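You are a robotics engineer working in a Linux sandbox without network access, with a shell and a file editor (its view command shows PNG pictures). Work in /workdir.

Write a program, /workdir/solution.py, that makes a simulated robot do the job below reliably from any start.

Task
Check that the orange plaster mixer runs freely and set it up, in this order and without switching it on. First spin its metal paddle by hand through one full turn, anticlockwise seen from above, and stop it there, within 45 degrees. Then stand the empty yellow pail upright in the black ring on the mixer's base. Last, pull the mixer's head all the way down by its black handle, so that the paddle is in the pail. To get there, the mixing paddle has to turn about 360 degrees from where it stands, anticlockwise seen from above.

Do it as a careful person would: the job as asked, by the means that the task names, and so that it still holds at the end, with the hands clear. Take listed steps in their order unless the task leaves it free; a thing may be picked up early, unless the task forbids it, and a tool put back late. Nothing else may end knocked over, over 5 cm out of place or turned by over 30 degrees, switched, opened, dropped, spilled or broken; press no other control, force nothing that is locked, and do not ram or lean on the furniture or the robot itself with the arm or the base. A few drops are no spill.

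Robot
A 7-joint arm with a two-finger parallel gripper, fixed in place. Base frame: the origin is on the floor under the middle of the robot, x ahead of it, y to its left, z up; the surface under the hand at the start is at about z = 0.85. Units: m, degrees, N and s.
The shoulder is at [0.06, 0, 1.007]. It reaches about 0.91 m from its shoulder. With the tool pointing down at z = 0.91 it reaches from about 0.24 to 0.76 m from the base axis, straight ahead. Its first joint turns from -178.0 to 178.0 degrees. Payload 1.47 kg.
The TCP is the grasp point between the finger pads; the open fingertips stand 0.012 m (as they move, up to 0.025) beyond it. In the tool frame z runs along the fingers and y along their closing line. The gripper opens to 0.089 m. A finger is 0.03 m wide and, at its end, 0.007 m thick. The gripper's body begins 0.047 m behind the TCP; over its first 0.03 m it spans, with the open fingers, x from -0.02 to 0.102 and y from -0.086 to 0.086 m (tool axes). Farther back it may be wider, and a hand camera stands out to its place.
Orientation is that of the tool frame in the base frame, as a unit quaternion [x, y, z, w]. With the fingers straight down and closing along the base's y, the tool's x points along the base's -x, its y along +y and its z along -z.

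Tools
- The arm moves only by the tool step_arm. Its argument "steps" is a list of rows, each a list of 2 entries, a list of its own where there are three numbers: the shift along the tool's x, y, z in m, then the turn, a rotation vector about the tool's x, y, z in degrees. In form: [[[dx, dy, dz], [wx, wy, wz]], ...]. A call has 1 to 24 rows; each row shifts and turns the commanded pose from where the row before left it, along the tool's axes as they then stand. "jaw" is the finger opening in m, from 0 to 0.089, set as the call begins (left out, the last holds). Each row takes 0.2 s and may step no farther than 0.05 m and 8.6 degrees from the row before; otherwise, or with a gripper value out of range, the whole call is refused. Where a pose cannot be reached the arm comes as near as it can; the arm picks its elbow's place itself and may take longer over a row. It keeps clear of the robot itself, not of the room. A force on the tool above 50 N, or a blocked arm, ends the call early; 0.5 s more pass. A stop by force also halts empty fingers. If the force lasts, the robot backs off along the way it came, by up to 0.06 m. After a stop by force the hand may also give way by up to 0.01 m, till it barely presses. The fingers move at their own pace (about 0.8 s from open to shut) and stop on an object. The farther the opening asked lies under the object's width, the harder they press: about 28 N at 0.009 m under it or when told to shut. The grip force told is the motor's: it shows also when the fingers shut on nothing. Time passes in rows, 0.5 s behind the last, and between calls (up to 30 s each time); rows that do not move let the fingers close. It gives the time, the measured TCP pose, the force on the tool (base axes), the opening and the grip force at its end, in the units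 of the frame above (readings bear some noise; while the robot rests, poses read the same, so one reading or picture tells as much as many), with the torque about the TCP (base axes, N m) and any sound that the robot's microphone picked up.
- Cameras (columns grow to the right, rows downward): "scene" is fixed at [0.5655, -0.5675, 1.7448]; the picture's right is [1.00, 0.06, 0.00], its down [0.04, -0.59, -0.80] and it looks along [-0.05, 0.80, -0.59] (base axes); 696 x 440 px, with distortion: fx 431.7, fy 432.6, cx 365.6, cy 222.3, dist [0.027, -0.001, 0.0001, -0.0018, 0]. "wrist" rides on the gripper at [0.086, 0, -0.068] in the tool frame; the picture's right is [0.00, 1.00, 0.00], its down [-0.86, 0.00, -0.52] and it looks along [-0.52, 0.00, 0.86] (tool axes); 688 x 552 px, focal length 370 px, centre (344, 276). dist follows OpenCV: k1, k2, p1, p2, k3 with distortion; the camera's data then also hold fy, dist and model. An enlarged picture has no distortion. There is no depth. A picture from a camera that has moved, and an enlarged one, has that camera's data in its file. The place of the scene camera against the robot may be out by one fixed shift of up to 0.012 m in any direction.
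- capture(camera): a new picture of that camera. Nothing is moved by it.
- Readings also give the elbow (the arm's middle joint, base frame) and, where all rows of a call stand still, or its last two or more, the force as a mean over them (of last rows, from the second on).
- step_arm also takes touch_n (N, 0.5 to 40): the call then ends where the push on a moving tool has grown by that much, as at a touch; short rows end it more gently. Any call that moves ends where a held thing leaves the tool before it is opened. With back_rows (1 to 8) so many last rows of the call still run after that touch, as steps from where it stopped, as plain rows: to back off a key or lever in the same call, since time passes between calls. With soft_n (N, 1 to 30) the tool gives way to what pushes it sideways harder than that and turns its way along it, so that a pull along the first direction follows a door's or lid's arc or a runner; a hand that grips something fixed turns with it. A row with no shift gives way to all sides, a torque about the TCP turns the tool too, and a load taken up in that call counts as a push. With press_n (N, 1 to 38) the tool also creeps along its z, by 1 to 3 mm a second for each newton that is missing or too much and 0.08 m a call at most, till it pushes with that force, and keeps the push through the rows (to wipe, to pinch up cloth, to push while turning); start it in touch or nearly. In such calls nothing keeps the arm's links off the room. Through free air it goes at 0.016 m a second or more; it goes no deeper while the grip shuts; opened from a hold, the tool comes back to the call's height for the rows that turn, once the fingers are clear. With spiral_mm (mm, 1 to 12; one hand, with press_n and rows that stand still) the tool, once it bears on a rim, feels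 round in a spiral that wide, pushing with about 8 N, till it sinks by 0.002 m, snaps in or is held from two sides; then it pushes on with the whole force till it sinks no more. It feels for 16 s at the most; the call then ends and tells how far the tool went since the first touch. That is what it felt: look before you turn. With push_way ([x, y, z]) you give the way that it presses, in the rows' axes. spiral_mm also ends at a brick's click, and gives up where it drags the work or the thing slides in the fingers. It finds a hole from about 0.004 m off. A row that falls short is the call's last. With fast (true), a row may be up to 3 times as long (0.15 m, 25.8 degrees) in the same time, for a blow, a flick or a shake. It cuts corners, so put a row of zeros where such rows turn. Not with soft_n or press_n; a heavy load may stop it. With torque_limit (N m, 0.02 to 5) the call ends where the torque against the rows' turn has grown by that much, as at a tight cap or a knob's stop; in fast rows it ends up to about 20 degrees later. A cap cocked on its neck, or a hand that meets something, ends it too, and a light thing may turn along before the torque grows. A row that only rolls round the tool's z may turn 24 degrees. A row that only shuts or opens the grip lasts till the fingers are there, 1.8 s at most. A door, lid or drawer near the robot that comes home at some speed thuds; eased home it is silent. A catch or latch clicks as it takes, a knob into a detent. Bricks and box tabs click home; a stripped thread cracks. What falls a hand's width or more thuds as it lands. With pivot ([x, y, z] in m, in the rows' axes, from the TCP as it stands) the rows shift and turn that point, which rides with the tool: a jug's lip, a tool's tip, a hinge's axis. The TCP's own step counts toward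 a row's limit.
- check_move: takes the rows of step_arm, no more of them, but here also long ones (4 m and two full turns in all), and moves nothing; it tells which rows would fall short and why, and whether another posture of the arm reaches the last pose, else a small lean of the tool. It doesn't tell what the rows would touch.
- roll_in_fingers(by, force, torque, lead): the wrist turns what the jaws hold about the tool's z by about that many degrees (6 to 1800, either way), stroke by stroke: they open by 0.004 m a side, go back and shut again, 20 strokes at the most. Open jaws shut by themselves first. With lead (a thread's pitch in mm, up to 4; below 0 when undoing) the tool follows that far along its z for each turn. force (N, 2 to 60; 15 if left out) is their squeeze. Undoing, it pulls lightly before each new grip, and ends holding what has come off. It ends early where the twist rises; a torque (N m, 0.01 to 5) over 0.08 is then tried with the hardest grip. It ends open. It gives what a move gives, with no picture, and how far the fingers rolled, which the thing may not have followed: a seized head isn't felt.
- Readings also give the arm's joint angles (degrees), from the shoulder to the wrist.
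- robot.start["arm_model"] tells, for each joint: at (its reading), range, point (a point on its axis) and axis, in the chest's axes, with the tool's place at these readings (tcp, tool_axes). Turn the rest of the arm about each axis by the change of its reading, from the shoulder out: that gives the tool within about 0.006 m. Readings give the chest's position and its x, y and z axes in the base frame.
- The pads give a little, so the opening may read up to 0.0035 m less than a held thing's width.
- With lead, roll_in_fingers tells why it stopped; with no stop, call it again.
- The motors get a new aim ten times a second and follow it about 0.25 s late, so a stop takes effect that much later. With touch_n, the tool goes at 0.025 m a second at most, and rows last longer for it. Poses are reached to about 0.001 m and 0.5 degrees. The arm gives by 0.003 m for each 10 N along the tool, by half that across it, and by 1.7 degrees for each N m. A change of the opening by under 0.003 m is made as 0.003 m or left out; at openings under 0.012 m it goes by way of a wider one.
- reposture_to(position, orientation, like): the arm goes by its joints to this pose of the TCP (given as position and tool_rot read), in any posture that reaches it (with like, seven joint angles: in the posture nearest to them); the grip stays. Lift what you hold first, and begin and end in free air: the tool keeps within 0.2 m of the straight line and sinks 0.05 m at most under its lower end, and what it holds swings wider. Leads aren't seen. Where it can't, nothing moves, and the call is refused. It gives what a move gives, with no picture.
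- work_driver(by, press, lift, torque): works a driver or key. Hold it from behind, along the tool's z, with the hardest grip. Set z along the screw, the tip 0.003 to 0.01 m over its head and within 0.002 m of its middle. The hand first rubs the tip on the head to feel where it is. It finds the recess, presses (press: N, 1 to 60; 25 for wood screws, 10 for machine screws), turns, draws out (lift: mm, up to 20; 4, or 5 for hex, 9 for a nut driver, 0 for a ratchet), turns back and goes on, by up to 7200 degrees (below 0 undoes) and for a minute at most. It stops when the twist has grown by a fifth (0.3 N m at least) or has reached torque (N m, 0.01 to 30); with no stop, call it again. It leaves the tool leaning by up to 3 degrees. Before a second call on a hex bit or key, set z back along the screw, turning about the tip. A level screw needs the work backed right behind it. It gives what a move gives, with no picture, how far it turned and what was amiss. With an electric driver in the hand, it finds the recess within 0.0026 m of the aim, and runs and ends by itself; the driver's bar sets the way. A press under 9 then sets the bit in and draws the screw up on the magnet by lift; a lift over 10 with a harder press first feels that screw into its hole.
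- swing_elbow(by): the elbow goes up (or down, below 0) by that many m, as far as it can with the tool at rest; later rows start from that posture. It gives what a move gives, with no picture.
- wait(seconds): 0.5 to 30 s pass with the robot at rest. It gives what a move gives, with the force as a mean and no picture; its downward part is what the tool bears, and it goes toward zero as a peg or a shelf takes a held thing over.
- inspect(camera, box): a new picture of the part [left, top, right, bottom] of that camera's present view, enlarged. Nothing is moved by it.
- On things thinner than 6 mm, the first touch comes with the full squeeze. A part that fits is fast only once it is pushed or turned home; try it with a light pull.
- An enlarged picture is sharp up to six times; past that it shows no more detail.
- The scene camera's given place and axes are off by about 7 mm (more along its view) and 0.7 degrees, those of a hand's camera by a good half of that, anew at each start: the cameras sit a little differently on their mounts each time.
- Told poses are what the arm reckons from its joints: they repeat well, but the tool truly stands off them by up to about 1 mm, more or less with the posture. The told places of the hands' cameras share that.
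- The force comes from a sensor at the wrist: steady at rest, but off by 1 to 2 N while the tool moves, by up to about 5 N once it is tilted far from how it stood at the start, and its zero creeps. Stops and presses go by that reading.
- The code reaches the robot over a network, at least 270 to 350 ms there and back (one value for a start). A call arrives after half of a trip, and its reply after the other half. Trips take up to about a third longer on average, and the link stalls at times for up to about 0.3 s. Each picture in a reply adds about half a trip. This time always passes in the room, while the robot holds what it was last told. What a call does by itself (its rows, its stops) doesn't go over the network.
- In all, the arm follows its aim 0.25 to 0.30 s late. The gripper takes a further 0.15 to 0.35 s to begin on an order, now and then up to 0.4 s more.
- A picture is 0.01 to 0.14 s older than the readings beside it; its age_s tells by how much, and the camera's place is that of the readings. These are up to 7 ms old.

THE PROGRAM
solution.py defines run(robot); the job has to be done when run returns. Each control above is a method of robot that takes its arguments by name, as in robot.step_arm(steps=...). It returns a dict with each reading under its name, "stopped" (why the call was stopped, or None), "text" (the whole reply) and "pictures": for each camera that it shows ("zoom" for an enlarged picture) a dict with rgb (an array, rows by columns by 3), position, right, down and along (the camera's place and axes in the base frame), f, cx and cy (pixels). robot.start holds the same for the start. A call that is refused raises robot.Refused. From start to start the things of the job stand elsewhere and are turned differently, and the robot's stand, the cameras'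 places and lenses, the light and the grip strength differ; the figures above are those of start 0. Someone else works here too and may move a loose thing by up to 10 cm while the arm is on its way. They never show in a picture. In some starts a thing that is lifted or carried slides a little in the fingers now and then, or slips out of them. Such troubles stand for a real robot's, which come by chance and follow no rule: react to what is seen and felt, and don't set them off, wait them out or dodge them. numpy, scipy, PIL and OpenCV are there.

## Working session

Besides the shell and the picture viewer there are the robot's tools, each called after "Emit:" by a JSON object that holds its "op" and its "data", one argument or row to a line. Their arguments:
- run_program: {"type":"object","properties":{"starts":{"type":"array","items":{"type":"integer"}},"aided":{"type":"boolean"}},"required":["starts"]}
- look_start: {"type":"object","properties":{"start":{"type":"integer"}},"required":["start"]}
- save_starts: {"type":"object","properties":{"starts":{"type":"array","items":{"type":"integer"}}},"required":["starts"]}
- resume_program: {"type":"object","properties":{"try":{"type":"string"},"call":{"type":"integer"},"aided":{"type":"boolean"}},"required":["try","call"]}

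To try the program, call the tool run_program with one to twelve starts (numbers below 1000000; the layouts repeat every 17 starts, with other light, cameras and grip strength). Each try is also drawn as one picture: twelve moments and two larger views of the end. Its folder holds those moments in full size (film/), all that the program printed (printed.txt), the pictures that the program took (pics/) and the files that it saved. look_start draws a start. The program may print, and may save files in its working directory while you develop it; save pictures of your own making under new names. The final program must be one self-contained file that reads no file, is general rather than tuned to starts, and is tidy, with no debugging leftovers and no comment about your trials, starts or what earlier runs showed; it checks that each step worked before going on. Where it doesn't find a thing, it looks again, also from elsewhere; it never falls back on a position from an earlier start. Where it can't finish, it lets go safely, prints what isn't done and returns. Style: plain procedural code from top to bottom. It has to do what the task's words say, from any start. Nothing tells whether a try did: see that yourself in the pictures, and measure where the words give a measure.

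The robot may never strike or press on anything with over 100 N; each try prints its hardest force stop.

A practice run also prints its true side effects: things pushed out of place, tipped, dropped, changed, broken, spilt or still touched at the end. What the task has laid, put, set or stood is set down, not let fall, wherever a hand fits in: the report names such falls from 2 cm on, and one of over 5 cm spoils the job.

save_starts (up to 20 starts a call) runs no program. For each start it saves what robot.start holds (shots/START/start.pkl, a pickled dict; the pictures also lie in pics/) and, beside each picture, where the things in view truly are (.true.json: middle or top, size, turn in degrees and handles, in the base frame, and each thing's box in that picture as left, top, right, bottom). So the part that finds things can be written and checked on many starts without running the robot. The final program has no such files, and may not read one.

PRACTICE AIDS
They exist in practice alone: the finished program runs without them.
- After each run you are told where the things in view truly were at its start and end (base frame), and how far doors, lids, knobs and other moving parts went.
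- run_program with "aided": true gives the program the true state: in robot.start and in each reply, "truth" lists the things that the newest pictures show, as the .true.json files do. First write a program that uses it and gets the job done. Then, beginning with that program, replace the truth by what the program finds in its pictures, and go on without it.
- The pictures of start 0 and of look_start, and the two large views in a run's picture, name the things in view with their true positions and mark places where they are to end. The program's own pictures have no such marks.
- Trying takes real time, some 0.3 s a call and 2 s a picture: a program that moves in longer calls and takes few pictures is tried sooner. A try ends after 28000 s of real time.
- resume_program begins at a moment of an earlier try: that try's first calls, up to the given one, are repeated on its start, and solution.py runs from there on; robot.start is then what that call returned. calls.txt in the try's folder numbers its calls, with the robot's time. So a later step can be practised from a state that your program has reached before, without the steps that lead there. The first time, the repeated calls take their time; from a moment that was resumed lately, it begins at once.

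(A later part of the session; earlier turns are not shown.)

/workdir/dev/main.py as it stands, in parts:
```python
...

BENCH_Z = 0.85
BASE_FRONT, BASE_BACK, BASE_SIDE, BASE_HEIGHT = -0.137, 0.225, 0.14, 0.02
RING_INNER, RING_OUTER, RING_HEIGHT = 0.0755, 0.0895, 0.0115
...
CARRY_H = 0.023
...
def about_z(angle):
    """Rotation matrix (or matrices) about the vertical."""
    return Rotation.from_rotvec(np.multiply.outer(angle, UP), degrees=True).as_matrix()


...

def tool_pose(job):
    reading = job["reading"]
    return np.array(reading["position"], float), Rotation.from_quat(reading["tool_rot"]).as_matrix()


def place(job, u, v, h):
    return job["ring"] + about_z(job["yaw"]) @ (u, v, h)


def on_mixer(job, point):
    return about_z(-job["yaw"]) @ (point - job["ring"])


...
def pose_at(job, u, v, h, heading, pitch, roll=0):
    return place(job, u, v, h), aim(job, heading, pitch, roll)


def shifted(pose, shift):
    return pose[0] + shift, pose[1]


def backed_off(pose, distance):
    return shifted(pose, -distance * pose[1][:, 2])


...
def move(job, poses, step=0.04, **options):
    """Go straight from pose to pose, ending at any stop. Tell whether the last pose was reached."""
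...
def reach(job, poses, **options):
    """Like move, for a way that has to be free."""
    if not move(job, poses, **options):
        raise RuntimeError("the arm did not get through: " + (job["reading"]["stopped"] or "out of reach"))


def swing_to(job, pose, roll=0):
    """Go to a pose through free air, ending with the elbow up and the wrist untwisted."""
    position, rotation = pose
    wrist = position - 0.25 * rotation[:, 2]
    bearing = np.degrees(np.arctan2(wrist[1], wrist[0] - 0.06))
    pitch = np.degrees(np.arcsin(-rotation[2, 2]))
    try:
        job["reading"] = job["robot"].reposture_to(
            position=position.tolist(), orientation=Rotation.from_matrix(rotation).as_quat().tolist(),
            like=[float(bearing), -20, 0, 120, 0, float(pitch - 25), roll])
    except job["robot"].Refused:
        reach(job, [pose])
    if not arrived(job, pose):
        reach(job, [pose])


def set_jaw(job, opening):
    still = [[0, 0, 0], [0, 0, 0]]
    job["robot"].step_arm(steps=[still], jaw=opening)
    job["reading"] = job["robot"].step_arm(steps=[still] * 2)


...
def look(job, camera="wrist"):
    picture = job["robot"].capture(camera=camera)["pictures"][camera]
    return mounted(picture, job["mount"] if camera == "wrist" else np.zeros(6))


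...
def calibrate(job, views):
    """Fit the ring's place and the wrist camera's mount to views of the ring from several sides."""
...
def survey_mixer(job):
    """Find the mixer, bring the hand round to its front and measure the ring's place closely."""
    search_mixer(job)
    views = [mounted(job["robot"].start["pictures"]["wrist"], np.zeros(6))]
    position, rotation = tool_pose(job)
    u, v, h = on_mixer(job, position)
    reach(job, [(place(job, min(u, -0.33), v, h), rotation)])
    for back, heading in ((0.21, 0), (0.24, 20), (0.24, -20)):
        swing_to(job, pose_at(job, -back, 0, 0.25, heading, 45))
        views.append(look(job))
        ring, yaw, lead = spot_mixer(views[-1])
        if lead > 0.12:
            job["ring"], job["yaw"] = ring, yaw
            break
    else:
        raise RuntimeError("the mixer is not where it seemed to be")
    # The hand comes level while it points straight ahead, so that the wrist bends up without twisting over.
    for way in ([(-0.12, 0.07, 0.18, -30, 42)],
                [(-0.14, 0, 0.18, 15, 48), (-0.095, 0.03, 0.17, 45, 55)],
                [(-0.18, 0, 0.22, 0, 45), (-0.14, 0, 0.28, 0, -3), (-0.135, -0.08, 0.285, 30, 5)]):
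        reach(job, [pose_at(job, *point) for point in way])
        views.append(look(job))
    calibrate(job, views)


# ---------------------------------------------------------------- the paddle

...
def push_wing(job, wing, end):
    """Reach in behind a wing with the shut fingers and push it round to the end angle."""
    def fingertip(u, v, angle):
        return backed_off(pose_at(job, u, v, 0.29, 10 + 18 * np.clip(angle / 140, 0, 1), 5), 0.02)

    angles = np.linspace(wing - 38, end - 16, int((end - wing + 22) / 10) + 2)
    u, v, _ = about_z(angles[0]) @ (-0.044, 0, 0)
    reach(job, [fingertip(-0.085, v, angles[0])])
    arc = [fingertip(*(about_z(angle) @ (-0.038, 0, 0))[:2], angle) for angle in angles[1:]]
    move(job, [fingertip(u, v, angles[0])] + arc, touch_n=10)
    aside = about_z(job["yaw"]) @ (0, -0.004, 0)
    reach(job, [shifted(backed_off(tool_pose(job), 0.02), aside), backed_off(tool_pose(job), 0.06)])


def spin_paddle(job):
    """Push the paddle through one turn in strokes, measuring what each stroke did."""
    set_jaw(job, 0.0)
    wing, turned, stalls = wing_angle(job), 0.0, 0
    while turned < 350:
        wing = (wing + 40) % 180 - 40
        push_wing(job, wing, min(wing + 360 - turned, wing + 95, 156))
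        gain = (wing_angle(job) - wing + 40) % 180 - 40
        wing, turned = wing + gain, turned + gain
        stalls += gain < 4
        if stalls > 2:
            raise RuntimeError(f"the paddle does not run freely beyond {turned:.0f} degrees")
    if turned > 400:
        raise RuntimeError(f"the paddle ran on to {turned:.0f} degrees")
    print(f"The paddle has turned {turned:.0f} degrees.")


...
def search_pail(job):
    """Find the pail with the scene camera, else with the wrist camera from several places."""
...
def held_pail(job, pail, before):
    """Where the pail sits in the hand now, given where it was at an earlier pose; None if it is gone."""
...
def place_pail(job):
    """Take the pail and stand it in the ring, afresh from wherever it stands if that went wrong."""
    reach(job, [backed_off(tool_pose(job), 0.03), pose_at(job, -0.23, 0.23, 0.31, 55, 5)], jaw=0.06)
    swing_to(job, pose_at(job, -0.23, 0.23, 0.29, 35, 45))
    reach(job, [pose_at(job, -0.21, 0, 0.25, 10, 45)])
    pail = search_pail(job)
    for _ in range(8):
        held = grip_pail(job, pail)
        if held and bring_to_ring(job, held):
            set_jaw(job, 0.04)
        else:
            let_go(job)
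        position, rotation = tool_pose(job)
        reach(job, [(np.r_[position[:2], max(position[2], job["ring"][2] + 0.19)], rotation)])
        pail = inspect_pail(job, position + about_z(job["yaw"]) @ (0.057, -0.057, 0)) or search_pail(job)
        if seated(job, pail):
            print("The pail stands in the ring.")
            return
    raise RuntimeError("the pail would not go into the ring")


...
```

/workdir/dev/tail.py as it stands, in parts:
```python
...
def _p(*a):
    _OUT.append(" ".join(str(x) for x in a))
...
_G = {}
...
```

```bash
cd /workdir && python - <<'E'
s=open('dev/main.py').read()
def rep(old,new):
    global s
    assert s.count(old)==1,(old,s.count(old))
    s=s.replace(old,new)
rep("BENCH_Z = 0.85\n","SHOULDER_X, BENCH_Z = 0.06, 0.85\n")
rep('''def tool_pose(job):''','''def bearing_of(point):
    """The direction of a point from the shoulder, seen from above."""
    return float(np.degrees(np.arctan2(point[1], point[0] - SHOULDER_X)))


def tool_pose(job):''')
rep('''    wrist = position - 0.25 * rotation[:, 2]
    bearing = np.degrees(np.arctan2(wrist[1], wrist[0] - 0.06))
    pitch = np.degrees(np.arcsin(-rotation[2, 2]))
''','''    pitch = float(np.degrees(np.arcsin(-rotation[2, 2])))
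''')
rep("like=[float(bearing), -20, 0, 120, 0, float(pitch - 25), roll])","like=[bearing_of(backed_off(pose, 0.25)[0]), -20, 0, 120, 0, pitch - 25, roll])")
rep('''def set_jaw(job, opening):''','''def come_level(job):
    """Bring the hand level before the paddle, in the arm's own plane so that the wrist does not twist over."""
    heading = bearing_of(place(job, -0.15, 0, 0)) - job["yaw"]
    reach(job, [pose_at(job, -0.17, 0, 0.22, heading, 45), pose_at(job, -0.13, 0, 0.28, heading, -3),
                pose_at(job, -0.135, -0.08, 0.285, 30, 5)])


def untwist(job):
    """Leave the paddle, straighten the arm's posture well to the side of the mixer and return to its front."""
    reach(job, [backed_off(tool_pose(job), 0.03), pose_at(job, -0.23, 0.23, 0.31, 55, 5)])
    swing_to(job, pose_at(job, -0.23, 0.23, 0.29, 35, 45))
    reach(job, [pose_at(job, -0.21, 0, 0.25, 10, 45)])


def set_jaw(job, opening):''')
old=s[s.index("    # The hand comes level while"):s.index("# ---------------------------------------------------------------- the paddle")]
rep(old,'''    for way in ([(-0.12, 0.07, 0.18, -30, 42)], [(-0.14, 0, 0.18, 15, 48), (-0.095, 0.03, 0.17, 45, 55)]):
        reach(job, [pose_at(job, *point) for point in way])
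        views.append(look(job))
    come_level(job)
    calibrate(job, views + [look(job)])


''')
rep('''    reach(job, [fingertip(-0.085, v, angles[0])])
    arc = [fingertip(*(about_z(angle) @ (-0.038, 0, 0))[:2], angle) for angle in angles[1:]]
    move(job, [fingertip(u, v, angles[0])] + arc, touch_n=10)
    aside = about_z(job["yaw"]) @ (0, -0.004, 0)
    reach(job, [shifted(backed_off(tool_pose(job), 0.02), aside), backed_off(tool_pose(job), 0.06)])
''','''    arc = [fingertip(*(about_z(angle) @ (-0.038, 0, 0))[:2], angle) for angle in angles[1:]]
    if move(job, [fingertip(-0.085, v, angles[0])]):
        move(job, [fingertip(u, v, angles[0])] + arc, touch_n=10)
        aside = about_z(job["yaw"]) @ (0, -0.004, 0)
        reach(job, [shifted(backed_off(tool_pose(job), 0.02), aside), backed_off(tool_pose(job), 0.06)])
''')
rep('''            raise RuntimeError(f"the paddle does not run freely beyond {turned:.0f} degrees")
''','''            raise RuntimeError(f"the paddle does not run freely beyond {turned:.0f} degrees")
        if gain < 4 or np.abs(job["reading"]["joint angles"][4:]).max() > 145:
            untwist(job)
            come_level(job)
''')
rep('''    reach(job, [backed_off(tool_pose(job), 0.03), pose_at(job, -0.23, 0.23, 0.31, 55, 5)], jaw=0.06)
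    swing_to(job, pose_at(job, -0.23, 0.23, 0.29, 35, 45))
    reach(job, [pose_at(job, -0.21, 0, 0.25, 10, 45)])
    pail = search_pail(job)
''','''    untwist(job)
    pail = search_pail(job)
''')
open('dev/main.py','w').write(s)
E
cat > dev/drop.py <<'E'

# ---- development only: rehearse recoveries (forced posture reset; pail let fall at a chosen place)
_carry = carry
_DROPS = [(-0.09, 0.15), (-0.04, 0.09), (-0.015, 0.03), (0.0, 0.012), (-0.06, 0.17), (0.0, 0.06)]
def carry(job, pail, foot, **o):
    u, v, h = on_mixer(job, foot)
    if not _G.get("dropped") and abs(u) + abs(v) < 1e-6 and abs(h - CARRY_H) < 1e-6:
        _G["dropped"] = True
        k = int(abs(job["mount"][0]) * 1e7) % len(_DROPS) if _WHICH is None else _WHICH
        pail = _carry(job, pail, place(job, *_DROPS[k], CARRY_H))
        if pail is None: return None
        before = tool_pose(job)
        print("DROP at", _DROPS[k]); _p("DROP", _DROPS[k])
        set_jaw(job, 0.025); set_jaw(job, 0.0)
        pail = held_pail(job, pail, before)
        if pail is None: return None
    return _carry(job, pail, foot, **o)
_WHICH = None
E
cat dev/main.py dev/tail.py dev/drop.py > solution.py; python -c "import solution"
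```

```text
(no output)
```

Emit:
{"op": "run_program", "data": {
  "starts": [25,26,32,17,18,20,27,28],
  "aided": true
}}

```text
start 25: the program ran to its end; ended at 172 s after 101 calls; force stops 0; side effects: none; picture: runs/017_start25/film.png
truly, at the start (base frame, m): mixing paddle middle [0.62, 0.1, 1.192], turned to 0.0 degrees (shut 0.0, open 360.0); mixing pail middle [0.55, 0.401, 0.925], turned 176.0 degrees; mixer base top [0.62, 0.1, 0.87], turned -90.0 degrees; mixer head middle [0.64, 0.1, 1.38], slid to 0.24 (shut 0.0, open 0.24); mixer switch middle [0.505, -0.005, 0.881], turned to -0.0 degrees (shut 0.0, open 50.0)
truly, at the end (base frame, m): mixing paddle middle [0.62, 0.1, 0.952], turned to 360.7 degrees (shut 0.0, open 360.0); mixing pail middle [0.62, 0.1, 0.945], turned -172.0 degrees; mixer head middle [0.64, 0.1, 1.14], slid to 0.0 (shut 0.0, open 0.24); mixer switch middle [0.505, -0.005, 0.881], turned to -0.0 degrees (shut 0.0, open 50.0)
truly, parts that move: mixing paddle turns from 0 (shut) to 360 (open) degrees: 0 at the start, 0 to 360.7 on the way, 360.7 at the end; mixer head slides from 0 (shut) to 240 (open) mm: 240 at the start, 0 to 240 on the way, 0 at the end; mixer switch turns from 0 (shut) to 50 (open) degrees: -0 at the start, -0 to -0 on the way, -0 at the end; kitchen scale tare button slides from 0 (shut) to 2 (open) mm: -0 at the start, -0 to -0 on the way, -0 at the end
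The paddle has turned 361 degrees.
DROP at (-0.06, 0.17)
The pail stands in the ring.
The head is all the way down.

start 26: the program ran to its end; ended at 158 s after 85 calls; force stops 0; side effects: none; picture: runs/017_start26/film.png
truly, at the start (base frame, m): mixing paddle middle [0.72, 0.1, 1.192], turned to 0.0 degrees (shut 0.0, open 360.0); mixing pail middle [0.577, 0.415, 0.925], turned 105.0 degrees; mixer base top [0.72, 0.1, 0.87], turned -90.0 degrees; mixer head middle [0.74, 0.1, 1.38], slid to 0.24 (shut 0.0, open 0.24); mixer switch middle [0.605, -0.005, 0.881], turned to -0.0 degrees (shut 0.0, open 50.0)
truly, at the end (base frame, m): mixing paddle middle [0.72, 0.1, 0.952], turned to 360.3 degrees (shut 0.0, open 360.0); mixing pail middle [0.72, 0.1, 0.945], turned 111.0 degrees; mixer head middle [0.74, 0.1, 1.14], slid to 0.0 (shut 0.0, open 0.24); mixer switch middle [0.605, -0.005, 0.881], turned to -0.0 degrees (shut 0.0, open 50.0); measuring jug middle [0.85, 0.314, 0.922], turned 110.0 degrees
truly, parts that move: mixing paddle turns from 0 (shut) to 360 (open) degrees: 0 at the start, 0 to 360.3 on the way, 360.3 at the end; mixer head slides from 0 (shut) to 240 (open) mm: 240 at the start, 0 to 240 on the way, 0 at the end; mixer switch turns from 0 (shut) to 50 (open) degrees: -0 at the start, -0 to -0 on the way, -0 at the end; kitchen scale tare button slides from 0 (shut) to 2 (open) mm: -0 at the start, -0 to -0 on the way, -0 at the end
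The paddle has turned 360 degrees.
DROP at (0.0, 0.06)
The pail stands in the ring.
The head is all the way down.

start 32: the program ran to its end; ended at 149 s after 85 calls; force stops 0; side effects: none; picture: runs/017_start32/film.png
truly, at the start (base frame, m): mixing paddle middle [0.474, 0.544, 1.192], turned to 0.0 degrees (shut 0.0, open 360.0); mixing pail middle [0.127, 0.647, 0.925], turned 73.0 degrees; mixer base top [0.474, 0.544, 0.87], turned -45.0 degrees; mixer head middle [0.488, 0.558, 1.38], slid to 0.24 (shut 0.0, open 0.24)
truly, at the end (base frame, m): mixing paddle middle [0.474, 0.544, 0.952], turned to 360.3 degrees (shut 0.0, open 360.0); mixing pail middle [0.474, 0.544, 0.945], turned 83.0 degrees; mixer head middle [0.488, 0.558, 1.14], slid to 0.0 (shut 0.0, open 0.24); mixer switch middle [0.467, 0.389, 0.881], turned to -0.0 degrees (shut 0.0, open 50.0)
truly, parts that move: mixing paddle turns from 0 (shut) to 360 (open) degrees: 0 at the start, 0 to 360.3 on the way, 360.3 at the end; mixer head slides from 0 (shut) to 240 (open) mm: 240 at the start, 0 to 240 on the way, 0 at the end; mixer switch turns from 0 (shut) to 50 (open) degrees: -0 at the start, -0 to -0 on the way, -0 at the end; kitchen scale tare button slides from 0 (shut) to 2 (open) mm: -0 at the start, -0 to -0 on the way, -0 at the end
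The paddle has turned 361 degrees.
DROP at (0.0, 0.012)
The pail stands in the ring.
The head is all the way down.

start 17: the program ran to its end; ended at 152 s after 85 calls; force stops 0; side effects: none; picture: runs/017_start17/film.png
truly, at the start (base frame, m): mixing paddle middle [0.72, 0.05, 1.192], turned to 0.0 degrees (shut 0.0, open 360.0); mixing pail middle [0.526, 0.333, 0.925], turned -44.0 degrees; mixer base top [0.72, 0.05, 0.87], turned -90.0 degrees; mixer head middle [0.74, 0.05, 1.38], slid to 0.24 (shut 0.0, open 0.24); mixer switch middle [0.605, -0.055, 0.881], turned to -0.0 degrees (shut 0.0, open 50.0)
truly, at the end (base frame, m): mixing paddle middle [0.72, 0.05, 0.952], turned to 361.7 degrees (shut 0.0, open 360.0); mixing pail middle [0.72, 0.049, 0.945], turned -39.0 degrees; mixer head middle [0.74, 0.05, 1.14], slid to 0.0 (shut 0.0, open 0.24); mixer switch middle [0.605, -0.055, 0.881], turned to -0.0 degrees (shut 0.0, open 50.0)
truly, parts that move: mixing paddle turns from 0 (shut) to 360 (open) degrees: 0 at the start, 0 to 361.7 on the way, 361.7 at the end; mixer head slides from 0 (shut) to 240 (open) mm: 240 at the start, 0 to 240 on the way, 0 at the end; mixer switch turns from 0 (shut) to 50 (open) degrees: -0 at the start, -0 to -0 on the way, -0 at the end; kitchen scale tare button slides from 0 (shut) to 2 (open) mm: -0 at the start, -0 to -0 on the way, -0 at the end
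The paddle has turned 361 degrees.
DROP at (0.0, 0.06)
The pail stands in the ring.
The head is all the way down.

start 18: the program ran to its end; ended at 158 s after 85 calls; force stops 0; side effects: none; picture: runs/017_start18/film.png
truly, at the start (base frame, m): mixing paddle middle [0.67, 0.05, 1.192], turned to 0.0 degrees (shut 0.0, open 360.0); mixing pail middle [0.599, 0.326, 0.925], turned -98.0 degrees; mixer base top [0.67, 0.05, 0.87], turned -90.0 degrees; mixer head middle [0.69, 0.05, 1.38], slid to 0.24 (shut 0.0, open 0.24); mixer switch middle [0.555, -0.055, 0.881], turned to -0.0 degrees (shut 0.0, open 50.0)
truly, at the end (base frame, m): mixing paddle middle [0.67, 0.05, 0.952], turned to 360.9 degrees (shut 0.0, open 360.0); mixing pail middle [0.671, 0.05, 0.945], turned -99.0 degrees; mixer head middle [0.69, 0.05, 1.14], slid to 0.0 (shut 0.0, open 0.24); mixer switch middle [0.555, -0.055, 0.881], turned to -0.0 degrees (shut 0.0, open 50.0)
truly, parts that move: mixing paddle turns from 0 (shut) to 360 (open) degrees: 0 at the start, 0 to 360.9 on the way, 360.9 at the end; mixer head slides from 0 (shut) to 240 (open) mm: 240 at the start, 0 to 240 on the way, 0 at the end; mixer switch turns from 0 (shut) to 50 (open) degrees: -0 at the start, -0 to -0 on the way, -0 at the end; kitchen scale tare button slides from 0 (shut) to 2 (open) mm: -0 at the start, -0 to -0 on the way, -0 at the end
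The paddle has turned 360 degrees.
DROP at (0.0, 0.06)
The pail stands in the ring.
The head is all the way down.

start 20: the program ran to its end; ended at 175 s after 105 calls; force stops 0; side effects: none; picture: runs/017_start20/film.png
truly, at the start (base frame, m): mixing paddle middle [0.403, 0.474, 1.192], turned to 0.0 degrees (shut 0.0, open 360.0); mixing pail middle [0.084, 0.466, 0.925], turned -17.0 degrees; mixer base top [0.403, 0.474, 0.87], turned -45.0 degrees; mixer head middle [0.417, 0.488, 1.38], slid to 0.24 (shut 0.0, open 0.24)
truly, at the end (base frame, m): mixing paddle middle [0.403, 0.474, 0.952], turned to 360.5 degrees (shut 0.0, open 360.0); mixing pail middle [0.405, 0.473, 0.945], turned -17.0 degrees; mixer head middle [0.417, 0.488, 1.14], slid to 0.0 (shut 0.0, open 0.24); mixer switch middle [0.396, 0.318, 0.881], turned to -0.0 degrees (shut 0.0, open 50.0)
truly, parts that move: mixing paddle turns from 0 (shut) to 360 (open) degrees: 0 at the start, 0 to 360.5 on the way, 360.5 at the end; mixer head slides from 0 (shut) to 240 (open) mm: 240 at the start, 0 to 240 on the way, 0 at the end; mixer switch turns from 0 (shut) to 50 (open) degrees: -0 at the start, -0 to -0 on the way, -0 at the end; kitchen scale tare button slides from 0 (shut) to 2 (open) mm: -0 at the start, -0 to -0 on the way, -0 at the end
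The paddle has turned 361 degrees.
DROP at (-0.06, 0.17)
The pail stands in the ring.
The head is all the way down.

start 27: the program ran to its end; ended at 146 s after 86 calls; force stops 0; side effects: none; picture: runs/017_start27/film.png
truly, at the start (base frame, m): mixing paddle middle [0.67, 0.0, 1.192], turned to 0.0 degrees (shut 0.0, open 360.0); mixing pail middle [0.526, 0.267, 0.925], turned -24.0 degrees; mixer base top [0.67, 0.0, 0.87], turned -90.0 degrees; mixer head middle [0.69, 0.0, 1.38], slid to 0.24 (shut 0.0, open 0.24); mixer switch middle [0.555, -0.105, 0.881], turned to -0.0 degrees (shut 0.0, open 50.0)
truly, at the end (base frame, m): mixing paddle middle [0.67, 0.0, 0.952], turned to 361.1 degrees (shut 0.0, open 360.0); mixing pail middle [0.67, -0.001, 0.945], turned -26.0 degrees; mixer head middle [0.69, 0.0, 1.14], slid to 0.0 (shut 0.0, open 0.24); mixer switch middle [0.555, -0.105, 0.881], turned to -0.0 degrees (shut 0.0, open 50.0)
truly, parts that move: mixing paddle turns from 0 (shut) to 360 (open) degrees: 0 at the start, 0 to 361.1 on the way, 361.1 at the end; mixer head slides from 0 (shut) to 240 (open) mm: 240 at the start, 0 to 240 on the way, 0 at the end; mixer switch turns from 0 (shut) to 50 (open) degrees: -0 at the start, -0 to -0 on the way, -0 at the end; kitchen scale tare button slides from 0 (shut) to 2 (open) mm: -0 at the start, -0 to -0 on the way, -0 at the end
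The paddle has turned 361 degrees.
DROP at (0.0, 0.012)
The pail stands in the ring.
The head is all the way down.

start 28: the program ran to its end; ended at 179 s after 99 calls; force stops 0; side effects: none; picture: runs/017_start28/film.png
truly, at the start (base frame, m): mixing paddle middle [0.62, 0.0, 1.192], turned to 0.0 degrees (shut 0.0, open 360.0); mixing pail middle [0.502, 0.25, 0.925], turned -122.0 degrees; mixer base top [0.62, 0.0, 0.87], turned -90.0 degrees; mixer head middle [0.64, 0.0, 1.38], slid to 0.24 (shut 0.0, open 0.24); mixer switch middle [0.505, -0.105, 0.881], turned to -0.0 degrees (shut 0.0, open 50.0)
truly, at the end (base frame, m): mixing paddle middle [0.62, 0.0, 0.952], turned to 360.2 degrees (shut 0.0, open 360.0); mixing pail middle [0.62, 0.0, 0.945], turned -117.0 degrees; mixer head middle [0.64, 0.0, 1.14], slid to 0.0 (shut 0.0, open 0.24); mixer switch middle [0.505, -0.105, 0.881], turned to -0.0 degrees (shut 0.0, open 50.0)
truly, parts that move: mixing paddle turns from 0 (shut) to 360 (open) degrees: 0 at the start, 0 to 360.2 on the way, 360.2 at the end; mixer head slides from 0 (shut) to 240 (open) mm: 240 at the start, -0 to 240 on the way, 0 at the end; mixer switch turns from 0 (shut) to 50 (open) degrees: -0 at the start, -0 to -0 on the way, -0 at the end; kitchen scale tare button slides from 0 (shut) to 2 (open) mm: -0 at the start, -0 to -0 on the way, -0 at the end
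The paddle has turned 361 degrees.
DROP at (-0.09, 0.15)
The pail stands in the ring.
The head is all the way down.
```

```bash
cd /workdir && for d in runs/017*; do echo == $d; grep -E "wing_angle|come_level" $d/trace.txt | sed -E 's/.*\] (\[[-0-9, ]*\]) .*/\1/' | tr '\n' ' '; echo;  sed -n '/DROP/,$p' $d/trace.txt | grep -E "PAIL|jaw|False|DROP" | sed -E 's/\[[-0-9, ]*\] \[/[/' | cut -c1-150 | head -12; done
```

```text
== runs/017_start17
[-22, 6, -9, 127, -72, -66, 45] [-18, 1, -6, 133, -61, -56, 40] [-21, 1, -2, 133, -60, -57, 39] [-28, 1, 4, 133, -60, -56, 39] [-35, 1, 12, 133, -60, -56, 39] [-42, 1, 18, 133, -60, -56, 38] [-49, 1, 26, 133, -60, -56, 39] 
DROP (0.0, 0.06)
   jaw 107.2 0.025 [-0.0567  0.1101  0.1546] [0.0, 0.6, -0.1] 0.0244 0.1  
   jaw 110.1 0.0 [-0.0565  0.1103  0.1542] [-0.2, 0.6, 0.0] 0.0092 27.7  
PAIL held_pail<carry [ 1.7 61.8 12.5] lean 0.8 ('err', array([-0.4,  1.1, -0.8]), 1)
PAIL held_pail<carry [ 0.2  0.1 24.3] lean 0.3 ('err', array([-0.7,  0.9,  0.1]), 0)
PAIL held_pail<carry [-0.  -0.5 16.4] lean 0.3 ('err', array([ 0.4,  1.1, -0.9]), 0)
   move carry<carry 117.4 False [-0.0579  0.0504  0.1411] [0.0, 0.3, 0.7] 0.0092 27.9 stopped in row 7: the force on the tool changed by as much as wa
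PAIL held_pail<carry [-1.  -0.5  0.2] lean 0.2 ('err', array([-0.5,  0.9,  0. ]), 0)
   jaw 121.0 0.04 [-0.0579  0.0504  0.1411] [-0.3, 0.4, 0.1] 0.0405 0.0  
PAIL see_pail<inspect_pail [-1.2 -0.6  0.1] lean 0.3 ('err', array([-0.5,  0.7, -0.1]), 0)
   jaw 139.1 0.0 [-1.108e-01  3.000e-04  4.756e-01] [3.0, -0.3, 3.0] 0.0196 28.1  
   move lower_head<<module> 143.7 False [-0.1104  0.0005  0.2636] [5.9, -2.9, 10.7] 0.0196 27.7  
== runs/017_start18
[-28, -2, -8, 135, -77, -69, 46] [-24, -6, -4, 140, -65, -60, 40] [-26, -6, -2, 141, -65, -60, 40] [-35, -6, 7, 141, -65, -60, 41] [-41, -6, 12, 140, -65, -61, 42] [-47, -6, 18, 140, -65, -61, 42] [-51, -6, 22, 140, -64, -62, 41] 
DROP (0.0, 0.06)
   jaw 111.0 0.025 [-0.0589  0.114   0.1594] [1.1, 0.0, -0.6] 0.0249 0.0  
   jaw 114.1 0.0 [-0.0589  0.1141  0.159 ] [1.2, -0.2, -0.4] 0.0029 25.3  
PAIL held_pail<carry [ 0.  59.6 14.5] lean 0.8 ('err', array([0.1, 0.3, 0.5]), 1)
PAIL held_pail<carry [ 0.1  0.6 23.8] lean 0.5 ('err', array([-0.6,  0.3,  0.8]), 1)
PAIL held_pail<carry [-0.3 -0.2 17.5] lean 0.1 ('err', array([-0.4,  0.9,  0.5]), 0)
   move carry<carry 121.7 False [-0.0556  0.0534  0.1465] [1.1, 0.0, -0.6] 0.0029 24.9 stopped in row 7: the force on the tool changed by as much as w
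PAIL held_pail<carry [0.3 0.3 0.8] lean 0.1 ('err', array([-0.7,  0.4, -0.2]), 0)
   jaw 125.6 0.04 [-0.0556  0.0534  0.1465] [1.0, -0.1, -0.5] 0.04 0.1  
PAIL see_pail<inspect_pail [ 0.3 -0.1  0.7] lean 0.2 ('err', array([-0.7,  0. ,  0.7]), 0)
   jaw 144.4 0.0 [-1.099e-01 -3.000e-04  4.751e-01] [3.9, -1.3, 1.8] 0.0197 28.1  
   move lower_head<<module> 149.1 False [-0.1099 -0.      0.263 ] [10.1, -5.2, 9.3] 0.0197 27.9  
== runs/017_start20
[43, -13, -28, 146, -74, -61, 41] [46, -18, -21, 152, -59, -51, 34] [38, -17, -14, 152, -59, -53, 34] [26, -16, -3, 150, -60, -56, 38] [19, -16, 3, 150, -60, -57, 39] [9, -16, 12, 150, -60, -59, 40] [6, -16, 15, 150, -59, -60, 41] 
DROP (-0.06, 0.17)
   jaw 104.8 0.025 [-0.114   0.2231  0.1548] [-0.7, 0.4, 0.4] 0.0251 0.8  
   jaw 107.5 0.0 [-0.114   0.223   0.1548] [-0.4, 0.1, 0.4] 0.0027 25.6  
PAIL held_pail<carry [-54.2 167.6   1.2] lean 1.9 ('err', array([ 0.4, -0.4,  2.2]), 2)
   move let_go<place_pail 109.7 False [-0.1132  0.2236  0.1538] [-0.6, 0.3, 0.6] 0.0027 25.2 stopped in row 3: the force on the tool changed by as muc
   jaw 112.6 0.04 [-0.1136  0.2225  0.1538] [0.1, 0.4, 0.2] 0.04 0.0  
PAIL see_pail<inspect_pail [-54.2 165.5  -5. ] lean 12.0 ('err', array([-0.1, -0.4,  0.5]), 12)
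PAIL see_pail<grip_pail [-53.2 166.5  -5.3] lean 11.8 ('err', array([-0.1,  0.7,  0.3]), 12)
   jaw 125.6 0.0 [-0.1087  0.2485  0.1134] [-0.1, 0.4, 0.6] 0.0043 26.5  
PAIL held_pail<grip_pail [-54.2 170.2  -4.2] lean 11.2 ('err', array([-0.9,  0.1,  1.5]), 12)
PAIL held_pail<carry [-53.9 171.7  21.2] lean 0.6 ('err', array([ 0.3, -0.4,  0.3]), 0)
PAIL held_pail<carry [-1.7  0.3 23.6] lean 0.2 ('err', array([-0.7, -0.6,  1.7]), 0)
== runs/017_start25
[-3, -20, -29, 151, -77, -59, 41] [0, -22, -20, 156, -58, -49, 32] [-6, -22, -14, 156, -58, -51, 34] [-21, -20, -1, 154, -60, -55, 38] [-27, -20, 4, 154, -60, -57, 40] [-34, -21, 10, 154, -60, -59, 41] [-38, -21, 14, 154, -60, -60, 42] 
DROP (-0.06, 0.17)
   jaw 106.0 0.025 [-0.115   0.2216  0.1523] [0.1, -0.1, 0.2] 0.0256 0.1  
   jaw 108.9 0.0 [-0.1148  0.2215  0.152 ] [0.6, -0.5, -0.2] 0.0056 27.3  
PAIL held_pail<carry [-54.  168.1  -0.2] lean 1.9 ('err', array([ 0.1, -0.4, -0. ]), 2)
   move let_go<place_pail 111.2 False [-0.115   0.2224  0.1508] [0.7, -0.4, -0.3] 0.0056 27.1 stopped in row 3: the force on the tool changed by as mu
   jaw 114.1 0.04 [-0.1147  0.2216  0.1511] [0.6, -0.6, -0.1] 0.04 0.0  
PAIL see_pail<inspect_pail [-54.7 163.7  -4.8] lean 12.1 ('err', array([-0.7, -0.6, -0.2]), 12)
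PAIL see_pail<grip_pail [-53.9 164.   -4.3] lean 12.2 ('err', array([-0.1, -0.1,  0.2]), 12)
   jaw 127.1 0.0 [-0.1104  0.2476  0.1145] [0.4, -0.7, 0.0] 0.0028 24.8  
PAIL held_pail<grip_pail [-55.  166.5  -3.4] lean 12.1 ('err', array([-0.6, -0.7,  0.1]), 12)
PAIL held_pail<carry [-54.7 166.6  22.5] lean 0.1 ('err', array([-0.8, -0.5,  0.7]), 1)
PAIL held_pail<carry [ 0.2  0.5 22.6] lean 0.2 ('err', array([-0.4, -0.5, -0.2]), 1)
== runs/017_start26
[11, 3, -37, 131, -67, -62, 44] [16, -2, -32, 137, -52, -52, 33] [9, -2, -24, 137, -52, -52, 33] [-1, -2, -14, 137, -53, -52, 34] [-6, -2, -10, 136, -53, -52, 35] [-14, -2, -1, 137, -52, -52, 34] [-18, -2, 2, 137, -53, -53, 35] 
DROP (0.0, 0.06)
   jaw 112.3 0.025 [-0.0554  0.1118  0.1553] [-0.2, 0.0, -0.2] 0.0248 0.2  
   jaw 115.3 0.0 [-0.0555  0.1119  0.1552] [-0.3, 0.2, -0.3] 0.0064 24.8  
PAIL held_pail<carry [ 1.2 62.  12.6] lean 0.5 ('err', array([-0.3, -0.2,  0.4]), 1)
PAIL held_pail<carry [ 0.1  0.4 21.8] lean 0.2 ('err', array([-0.1, -0.4, -1.5]), 0)
PAIL held_pail<carry [ 0.1  0.3 18.7] lean 0.1 ('err', array([-0.1, -0.2,  0.5]), 0)
   move carry<carry 122.6 False [-0.0569  0.0515  0.1427] [-0.2, 0.1, 0.3] 0.0064 24.4 stopped in row 7: the force on the tool changed by as much as w
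PAIL held_pail<carry [-0.2  0.3  0.5] lean 0.2 ('err', array([-0.2, -0.2,  0.2]), 0)
   jaw 126.4 0.04 [-0.057   0.0514  0.1427] [-0.2, 0.0, -0.2] 0.04 0.0  
PAIL see_pail<inspect_pail [-0.5 -0.1  0.4] lean 0.4 ('err', array([-0.2, -0.3,  0.2]), 0)
   jaw 144.8 0.0 [-0.1095 -0.0005  0.4752] [4.1, -0.7, 2.1] 0.0195 24.6  
   move lower_head<<module> 149.4 False [-0.1094 -0.0007  0.2648] [4.8, -5.0, 10.6] 0.0195 25.0  
== runs/017_start27
[-19, 4, -24, 128, -81, -76, 48] [-15, 0, -21, 133, -73, -65, 44] [-17, -1, -18, 134, -72, -65, 44] [-21, -1, -14, 134, -73, -65, 45] [-24, 0, -12, 134, -72, -65, 44] [-27, 0, -9, 134, -73, -65, 45] [-27, -1, -8, 134, -73, -65, 45] 
DROP (0.0, 0.012)
   jaw 102.8 0.025 [-0.0535  0.0654  0.1551] [-0.1, 0.1, -0.2] 0.0248 0.1  
   jaw 106.0 0.0 [-0.0536  0.0655  0.1552] [-0.6, 0.9, 0.7] 0.0039 25.5  
PAIL held_pail<carry [ 2.9 15.8 12.4] lean 1.9 ('err', array([-0. ,  0.3,  0.2]), 2)
PAIL held_pail<carry [ 0.8 -0.6 23.4] lean 0.1 ('err', array([-0.6,  0.4,  0.2]), 0)
PAIL held_pail<carry [ 0.2 -1.4 18.3] lean 0.5 ('err', array([-0.2,  1.1,  0.1]), 1)
   move carry<carry 112.2 False [-0.055   0.0544  0.1422] [-0.3, 0.0, 0.4] 0.0037 26.1 stopped in row 7: the force on the tool changed by as much as w
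PAIL held_pail<carry [-0.4 -0.5  1.6] lean 0.2 ('err', array([-0.5,  0.6,  0.4]), 1)
   jaw 115.7 0.04 [-0.055   0.0544  0.1422] [-0.2, 0.1, 0.1] 0.04 0.0  
PAIL see_pail<inspect_pail [-0.7 -0.5  0.8] lean 0.2 ('err', array([-0.6,  0.3,  0.6]), 0)
   jaw 133.4 0.0 [-0.1107  0.0006  0.4757] [3.4, -0.3, 1.6] 0.0196 27.7  
   move lower_head<<module> 138.0 False [-0.1103  0.0009  0.2641] [7.5, 1.0, 10.0] 0.0196 27.9  
== runs/017_start28
[-22, -3, -25, 136, -85, -76, 47] [-19, -10, -21, 143, -76, -65, 43] [-20, -10, -19, 144, -76, -65, 43] [-27, -9, -13, 143, -76, -66, 43] [-28, -9, -12, 143, -75, -67, 43] [-34, -9, -6, 143, -75, -67, 44] [-34, -9, -6, 143, -75, -67, 44] 
DROP (-0.09, 0.15)
   jaw 111.3 0.025 [-0.147   0.202   0.1545] [-0.1, 0.1, 0.0] 0.0252 0.4  
   jaw 114.1 0.0 [-0.1466  0.2016  0.1541] [0.3, 0.3, 0.0] 0.0092 27.6  
PAIL held_pail<carry [-87.3 147.9  -0.8] lean 1.0 ('err', array([ 0.3,  0.2, -1.1]), 1)
   move let_go<place_pail 116.4 False [-0.1464  0.2023  0.1533] [0.4, 0.4, 0.1] 0.0092 28.0 stopped in row 3: the force on the tool changed by as much
   jaw 119.4 0.04 [-0.147   0.2016  0.1533] [0.0, 0.5, 0.0] 0.0404 0.0  
PAIL see_pail<inspect_pail [-87.3 147.2  -2.1] lean 14.8 ('err', array([-0.5, -0.7,  0.1]), 15)
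PAIL see_pail<grip_pail [-87.4 148.1  -1.9] lean 14.7 ('err', array([-0.3,  0.2,  0.4]), 15)
   jaw 132.4 0.0 [-0.143   0.2371  0.1135] [0.7, 0.4, -0.1] 0.01 28.2  
PAIL held_pail<grip_pail [-85.4 150.8  -0.9] lean 15.7 ('err', array([-0.4,  1.1, -0. ]), 16)
PAIL held_pail<carry [-86.4 150.   23.3] lean 0.6 ('err', array([-1. , -0.2,  1. ]), 0)
PAIL held_pail<carry [ 0.1 -1.4 22.8] lean 0.2 ('err', array([-0.1,  1.2, -0.5]), 0)
== runs/017_start32
[61, 7, -43, 127, -67, -66, 46] [66, 3, -39, 132, -55, -54, 37] [58, 2, -30, 132, -55, -54, 37] [50, 2, -22, 132, -55, -53, 37] [45, 2, -17, 132, -54, -53, 36] [34, 2, -6, 132, -54, -53, 35] [34, 2, -5, 132, -54, -53, 36] 
DROP (0.0, 0.012)
   jaw 106.2 0.025 [-0.055   0.0627  0.1527] [0.5, 0.3, -0.1] 0.0252 0.1  
   jaw 109.0 0.0 [-0.055   0.0629  0.1523] [0.2, 0.6, 0.0] 0.0076 27.7  
PAIL held_pail<carry [ 6.8 18.2 17.8] lean 3.2 ('err', array([-0.7, -0.2,  0.1]), 3)
PAIL held_pail<carry [-1.1 -0.2 23.1] lean 0.2 ('err', array([-0.7,  0.4, -0.3]), 0)
PAIL held_pail<carry [ 1.4  0.5 18.1] lean 0.3 ('err', array([-1. ,  0.4, -0.4]), 1)
   move carry<carry 115.4 False [-0.0574  0.0501  0.1354] [0.8, 0.6, -0.2] 0.0076 28.0 stopped in row 7: the force on the tool changed by as much as w
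PAIL held_pail<carry [ 0.2 -0.   1.2] lean 0.2 ('err', array([-1.3,  0.3, -0.3]), 0)
   jaw 119.0 0.04 [-0.0574  0.0502  0.1353] [0.7, 0.5, -0.3] 0.0397 0.1  
PAIL see_pail<inspect_pail [-0.9 -0.4  0.3] lean 0.2 ('err', array([-0.3, -0.5, -0.2]), 0)
   jaw 136.6 0.0 [-0.1102 -0.0005  0.4758] [4.1, 3.4, 2.9] 0.0195 28.4  
   move lower_head<<module> 141.2 False [-0.1101 -0.0004  0.2633] [8.0, 4.7, 10.8] 0.0195 27.8  
```

```bash
cd /workdir && cp dev/main.py solution.py && python - <<'E'
import ast,re
s=open('solution.py').read(); t=ast.parse(s)
names=[]
for n in t.body:
    if isinstance(n,ast.FunctionDef): names.append(n.name)
    if isinstance(n,ast.Assign):
        names+=[x.id for x in ast.walk(n.targets[0]) if isinstance(x,ast.Name)]
print([n for n in names if len(re.findall(r'\b'+n+r'\b',s))<2])
print(max(len(l) for l in s.split('\n')), len(s.split('\n')))
print([w for w in ('truth','open(','pickle','start 0','trial','DBG') if w in s])
E
python -m pyflakes solution.py 2>&1 | head -3; sed -n 34,150p solution.py
```

```text
[]
119 657
['trial']
python3.13: No module named pyflakes
# ---------------------------------------------------------------- moving

def about_z(angle):
    """Rotation matrix (or matrices) about the vertical."""
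    return Rotation.from_rotvec(np.multiply.outer(angle, UP), degrees=True).as_matrix()


def angle_between(first, second):
    return np.degrees(Rotation.from_matrix(first.T @ second).magnitude())


def bearing_of(point):
    """The direction of a point from the shoulder, seen from above."""
    return float(np.degrees(np.arctan2(point[1], point[0] - SHOULDER_X)))


def tool_pose(job):
    reading = job["reading"]
    return np.array(reading["position"], float), Rotation.from_quat(reading["tool_rot"]).as_matrix()


def place(job, u, v, h):
    return job["ring"] + about_z(job["yaw"]) @ (u, v, h)


def on_mixer(job, point):
    return about_z(-job["yaw"]) @ (point - job["ring"])


def aim(job, heading, pitch, roll=0):
    """Fingers turned left of the mixer's u by heading and down by pitch; at roll 0 the camera is on top."""
    level = np.array([[0.0, 0, 1], [0, -1, 0], [1, 0, 0]])
    pointed = Rotation.from_euler("ZY", [job["yaw"] + heading, pitch], degrees=True).as_matrix()
    return pointed @ level @ about_z(roll)


def pose_at(job, u, v, h, heading, pitch, roll=0):
    return place(job, u, v, h), aim(job, heading, pitch, roll)


def shifted(pose, shift):
    return pose[0] + shift, pose[1]


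def backed_off(pose, distance):
    return shifted(pose, -distance * pose[1][:, 2])


def arrived(job, pose):
    position, rotation = tool_pose(job)
    return np.linalg.norm(position - pose[0]) < 0.008 and angle_between(rotation, pose[1]) < 4


def move(job, poses, step=0.04, **options):
    """Go straight from pose to pose, ending at any stop. Tell whether the last pose was reached."""
    position, rotation = tool_pose(job)
    rows = []
    for goal, goal_rotation in poses:
        shift = goal - position
        turn = Rotation.from_matrix(rotation.T @ goal_rotation).as_rotvec(degrees=True)
        count = int(max(np.linalg.norm(shift) / step, np.linalg.norm(turn) / 8)) + 1
        for i in range(count):
            axes = rotation @ Rotation.from_rotvec(turn * i / count, degrees=True).as_matrix()
            rows.append([(axes.T @ shift / count).tolist(), (turn / count).tolist()])
        position, rotation = goal, goal_rotation
    for first in range(0, len(rows), 24):
        job["reading"] = job["robot"].step_arm(steps=rows[first:first + 24], **options)
        if job["reading"]["stopped"]:
            return False
    return arrived(job, poses[-1])


def reach(job, poses, **options):
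    """Like move, for a way that has to be free."""
    if not move(job, poses, **options):
        raise RuntimeError("the arm did not get through: " + (job["reading"]["stopped"] or "out of reach"))


def swing_to(job, pose, roll=0):
    """Go to a pose through free air, ending with the elbow up and the wrist untwisted."""
    position, rotation = pose
    pitch = float(np.degrees(np.arcsin(-rotation[2, 2])))
    try:
        job["reading"] = job["robot"].reposture_to(
            position=position.tolist(), orientation=Rotation.from_matrix(rotation).as_quat().tolist(),
            like=[bearing_of(backed_off(pose, 0.25)[0]), -20, 0, 120, 0, pitch - 25, roll])
    except job["robot"].Refused:
        reach(job, [pose])
    if not arrived(job, pose):
        reach(job, [pose])


def come_level(job):
    """Bring the hand level before the paddle, in the arm's own plane so that the wrist does not twist over."""
    heading = bearing_of(place(job, -0.15, 0, 0)) - job["yaw"]
    reach(job, [pose_at(job, -0.17, 0, 0.22, heading, 45), pose_at(job, -0.13, 0, 0.28, heading, -3),
                pose_at(job, -0.135, -0.08, 0.285, 30, 5)])


def untwist(job):
    """Leave the paddle, straighten the arm's posture well to the side of the mixer and return to its front."""
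    reach(job, [backed_off(tool_pose(job), 0.03), pose_at(job, -0.23, 0.23, 0.31, 55, 5)])
    swing_to(job, pose_at(job, -0.23, 0.23, 0.29, 35, 45))
    reach(job, [pose_at(job, -0.21, 0, 0.25, 10, 45)])


def set_jaw(job, opening):
    still = [[0, 0, 0], [0, 0, 0]]
    job["robot"].step_arm(steps=[still], jaw=opening)
    job["reading"] = job["robot"].step_arm(steps=[still] * 2)


def holding(job):
    return 0.0006 < job["reading"]["opening"] < 0.03


def let_go(job):
```

```bash
cd /workdir && sed -i 's/\btrial\b/probe/g' dev/main.py && cp dev/main.py solution.py && python -c "import solution" && md5sum solution.py
```

```text
e624bf02d310cb7ed96882acb22796ac  solution.py
```

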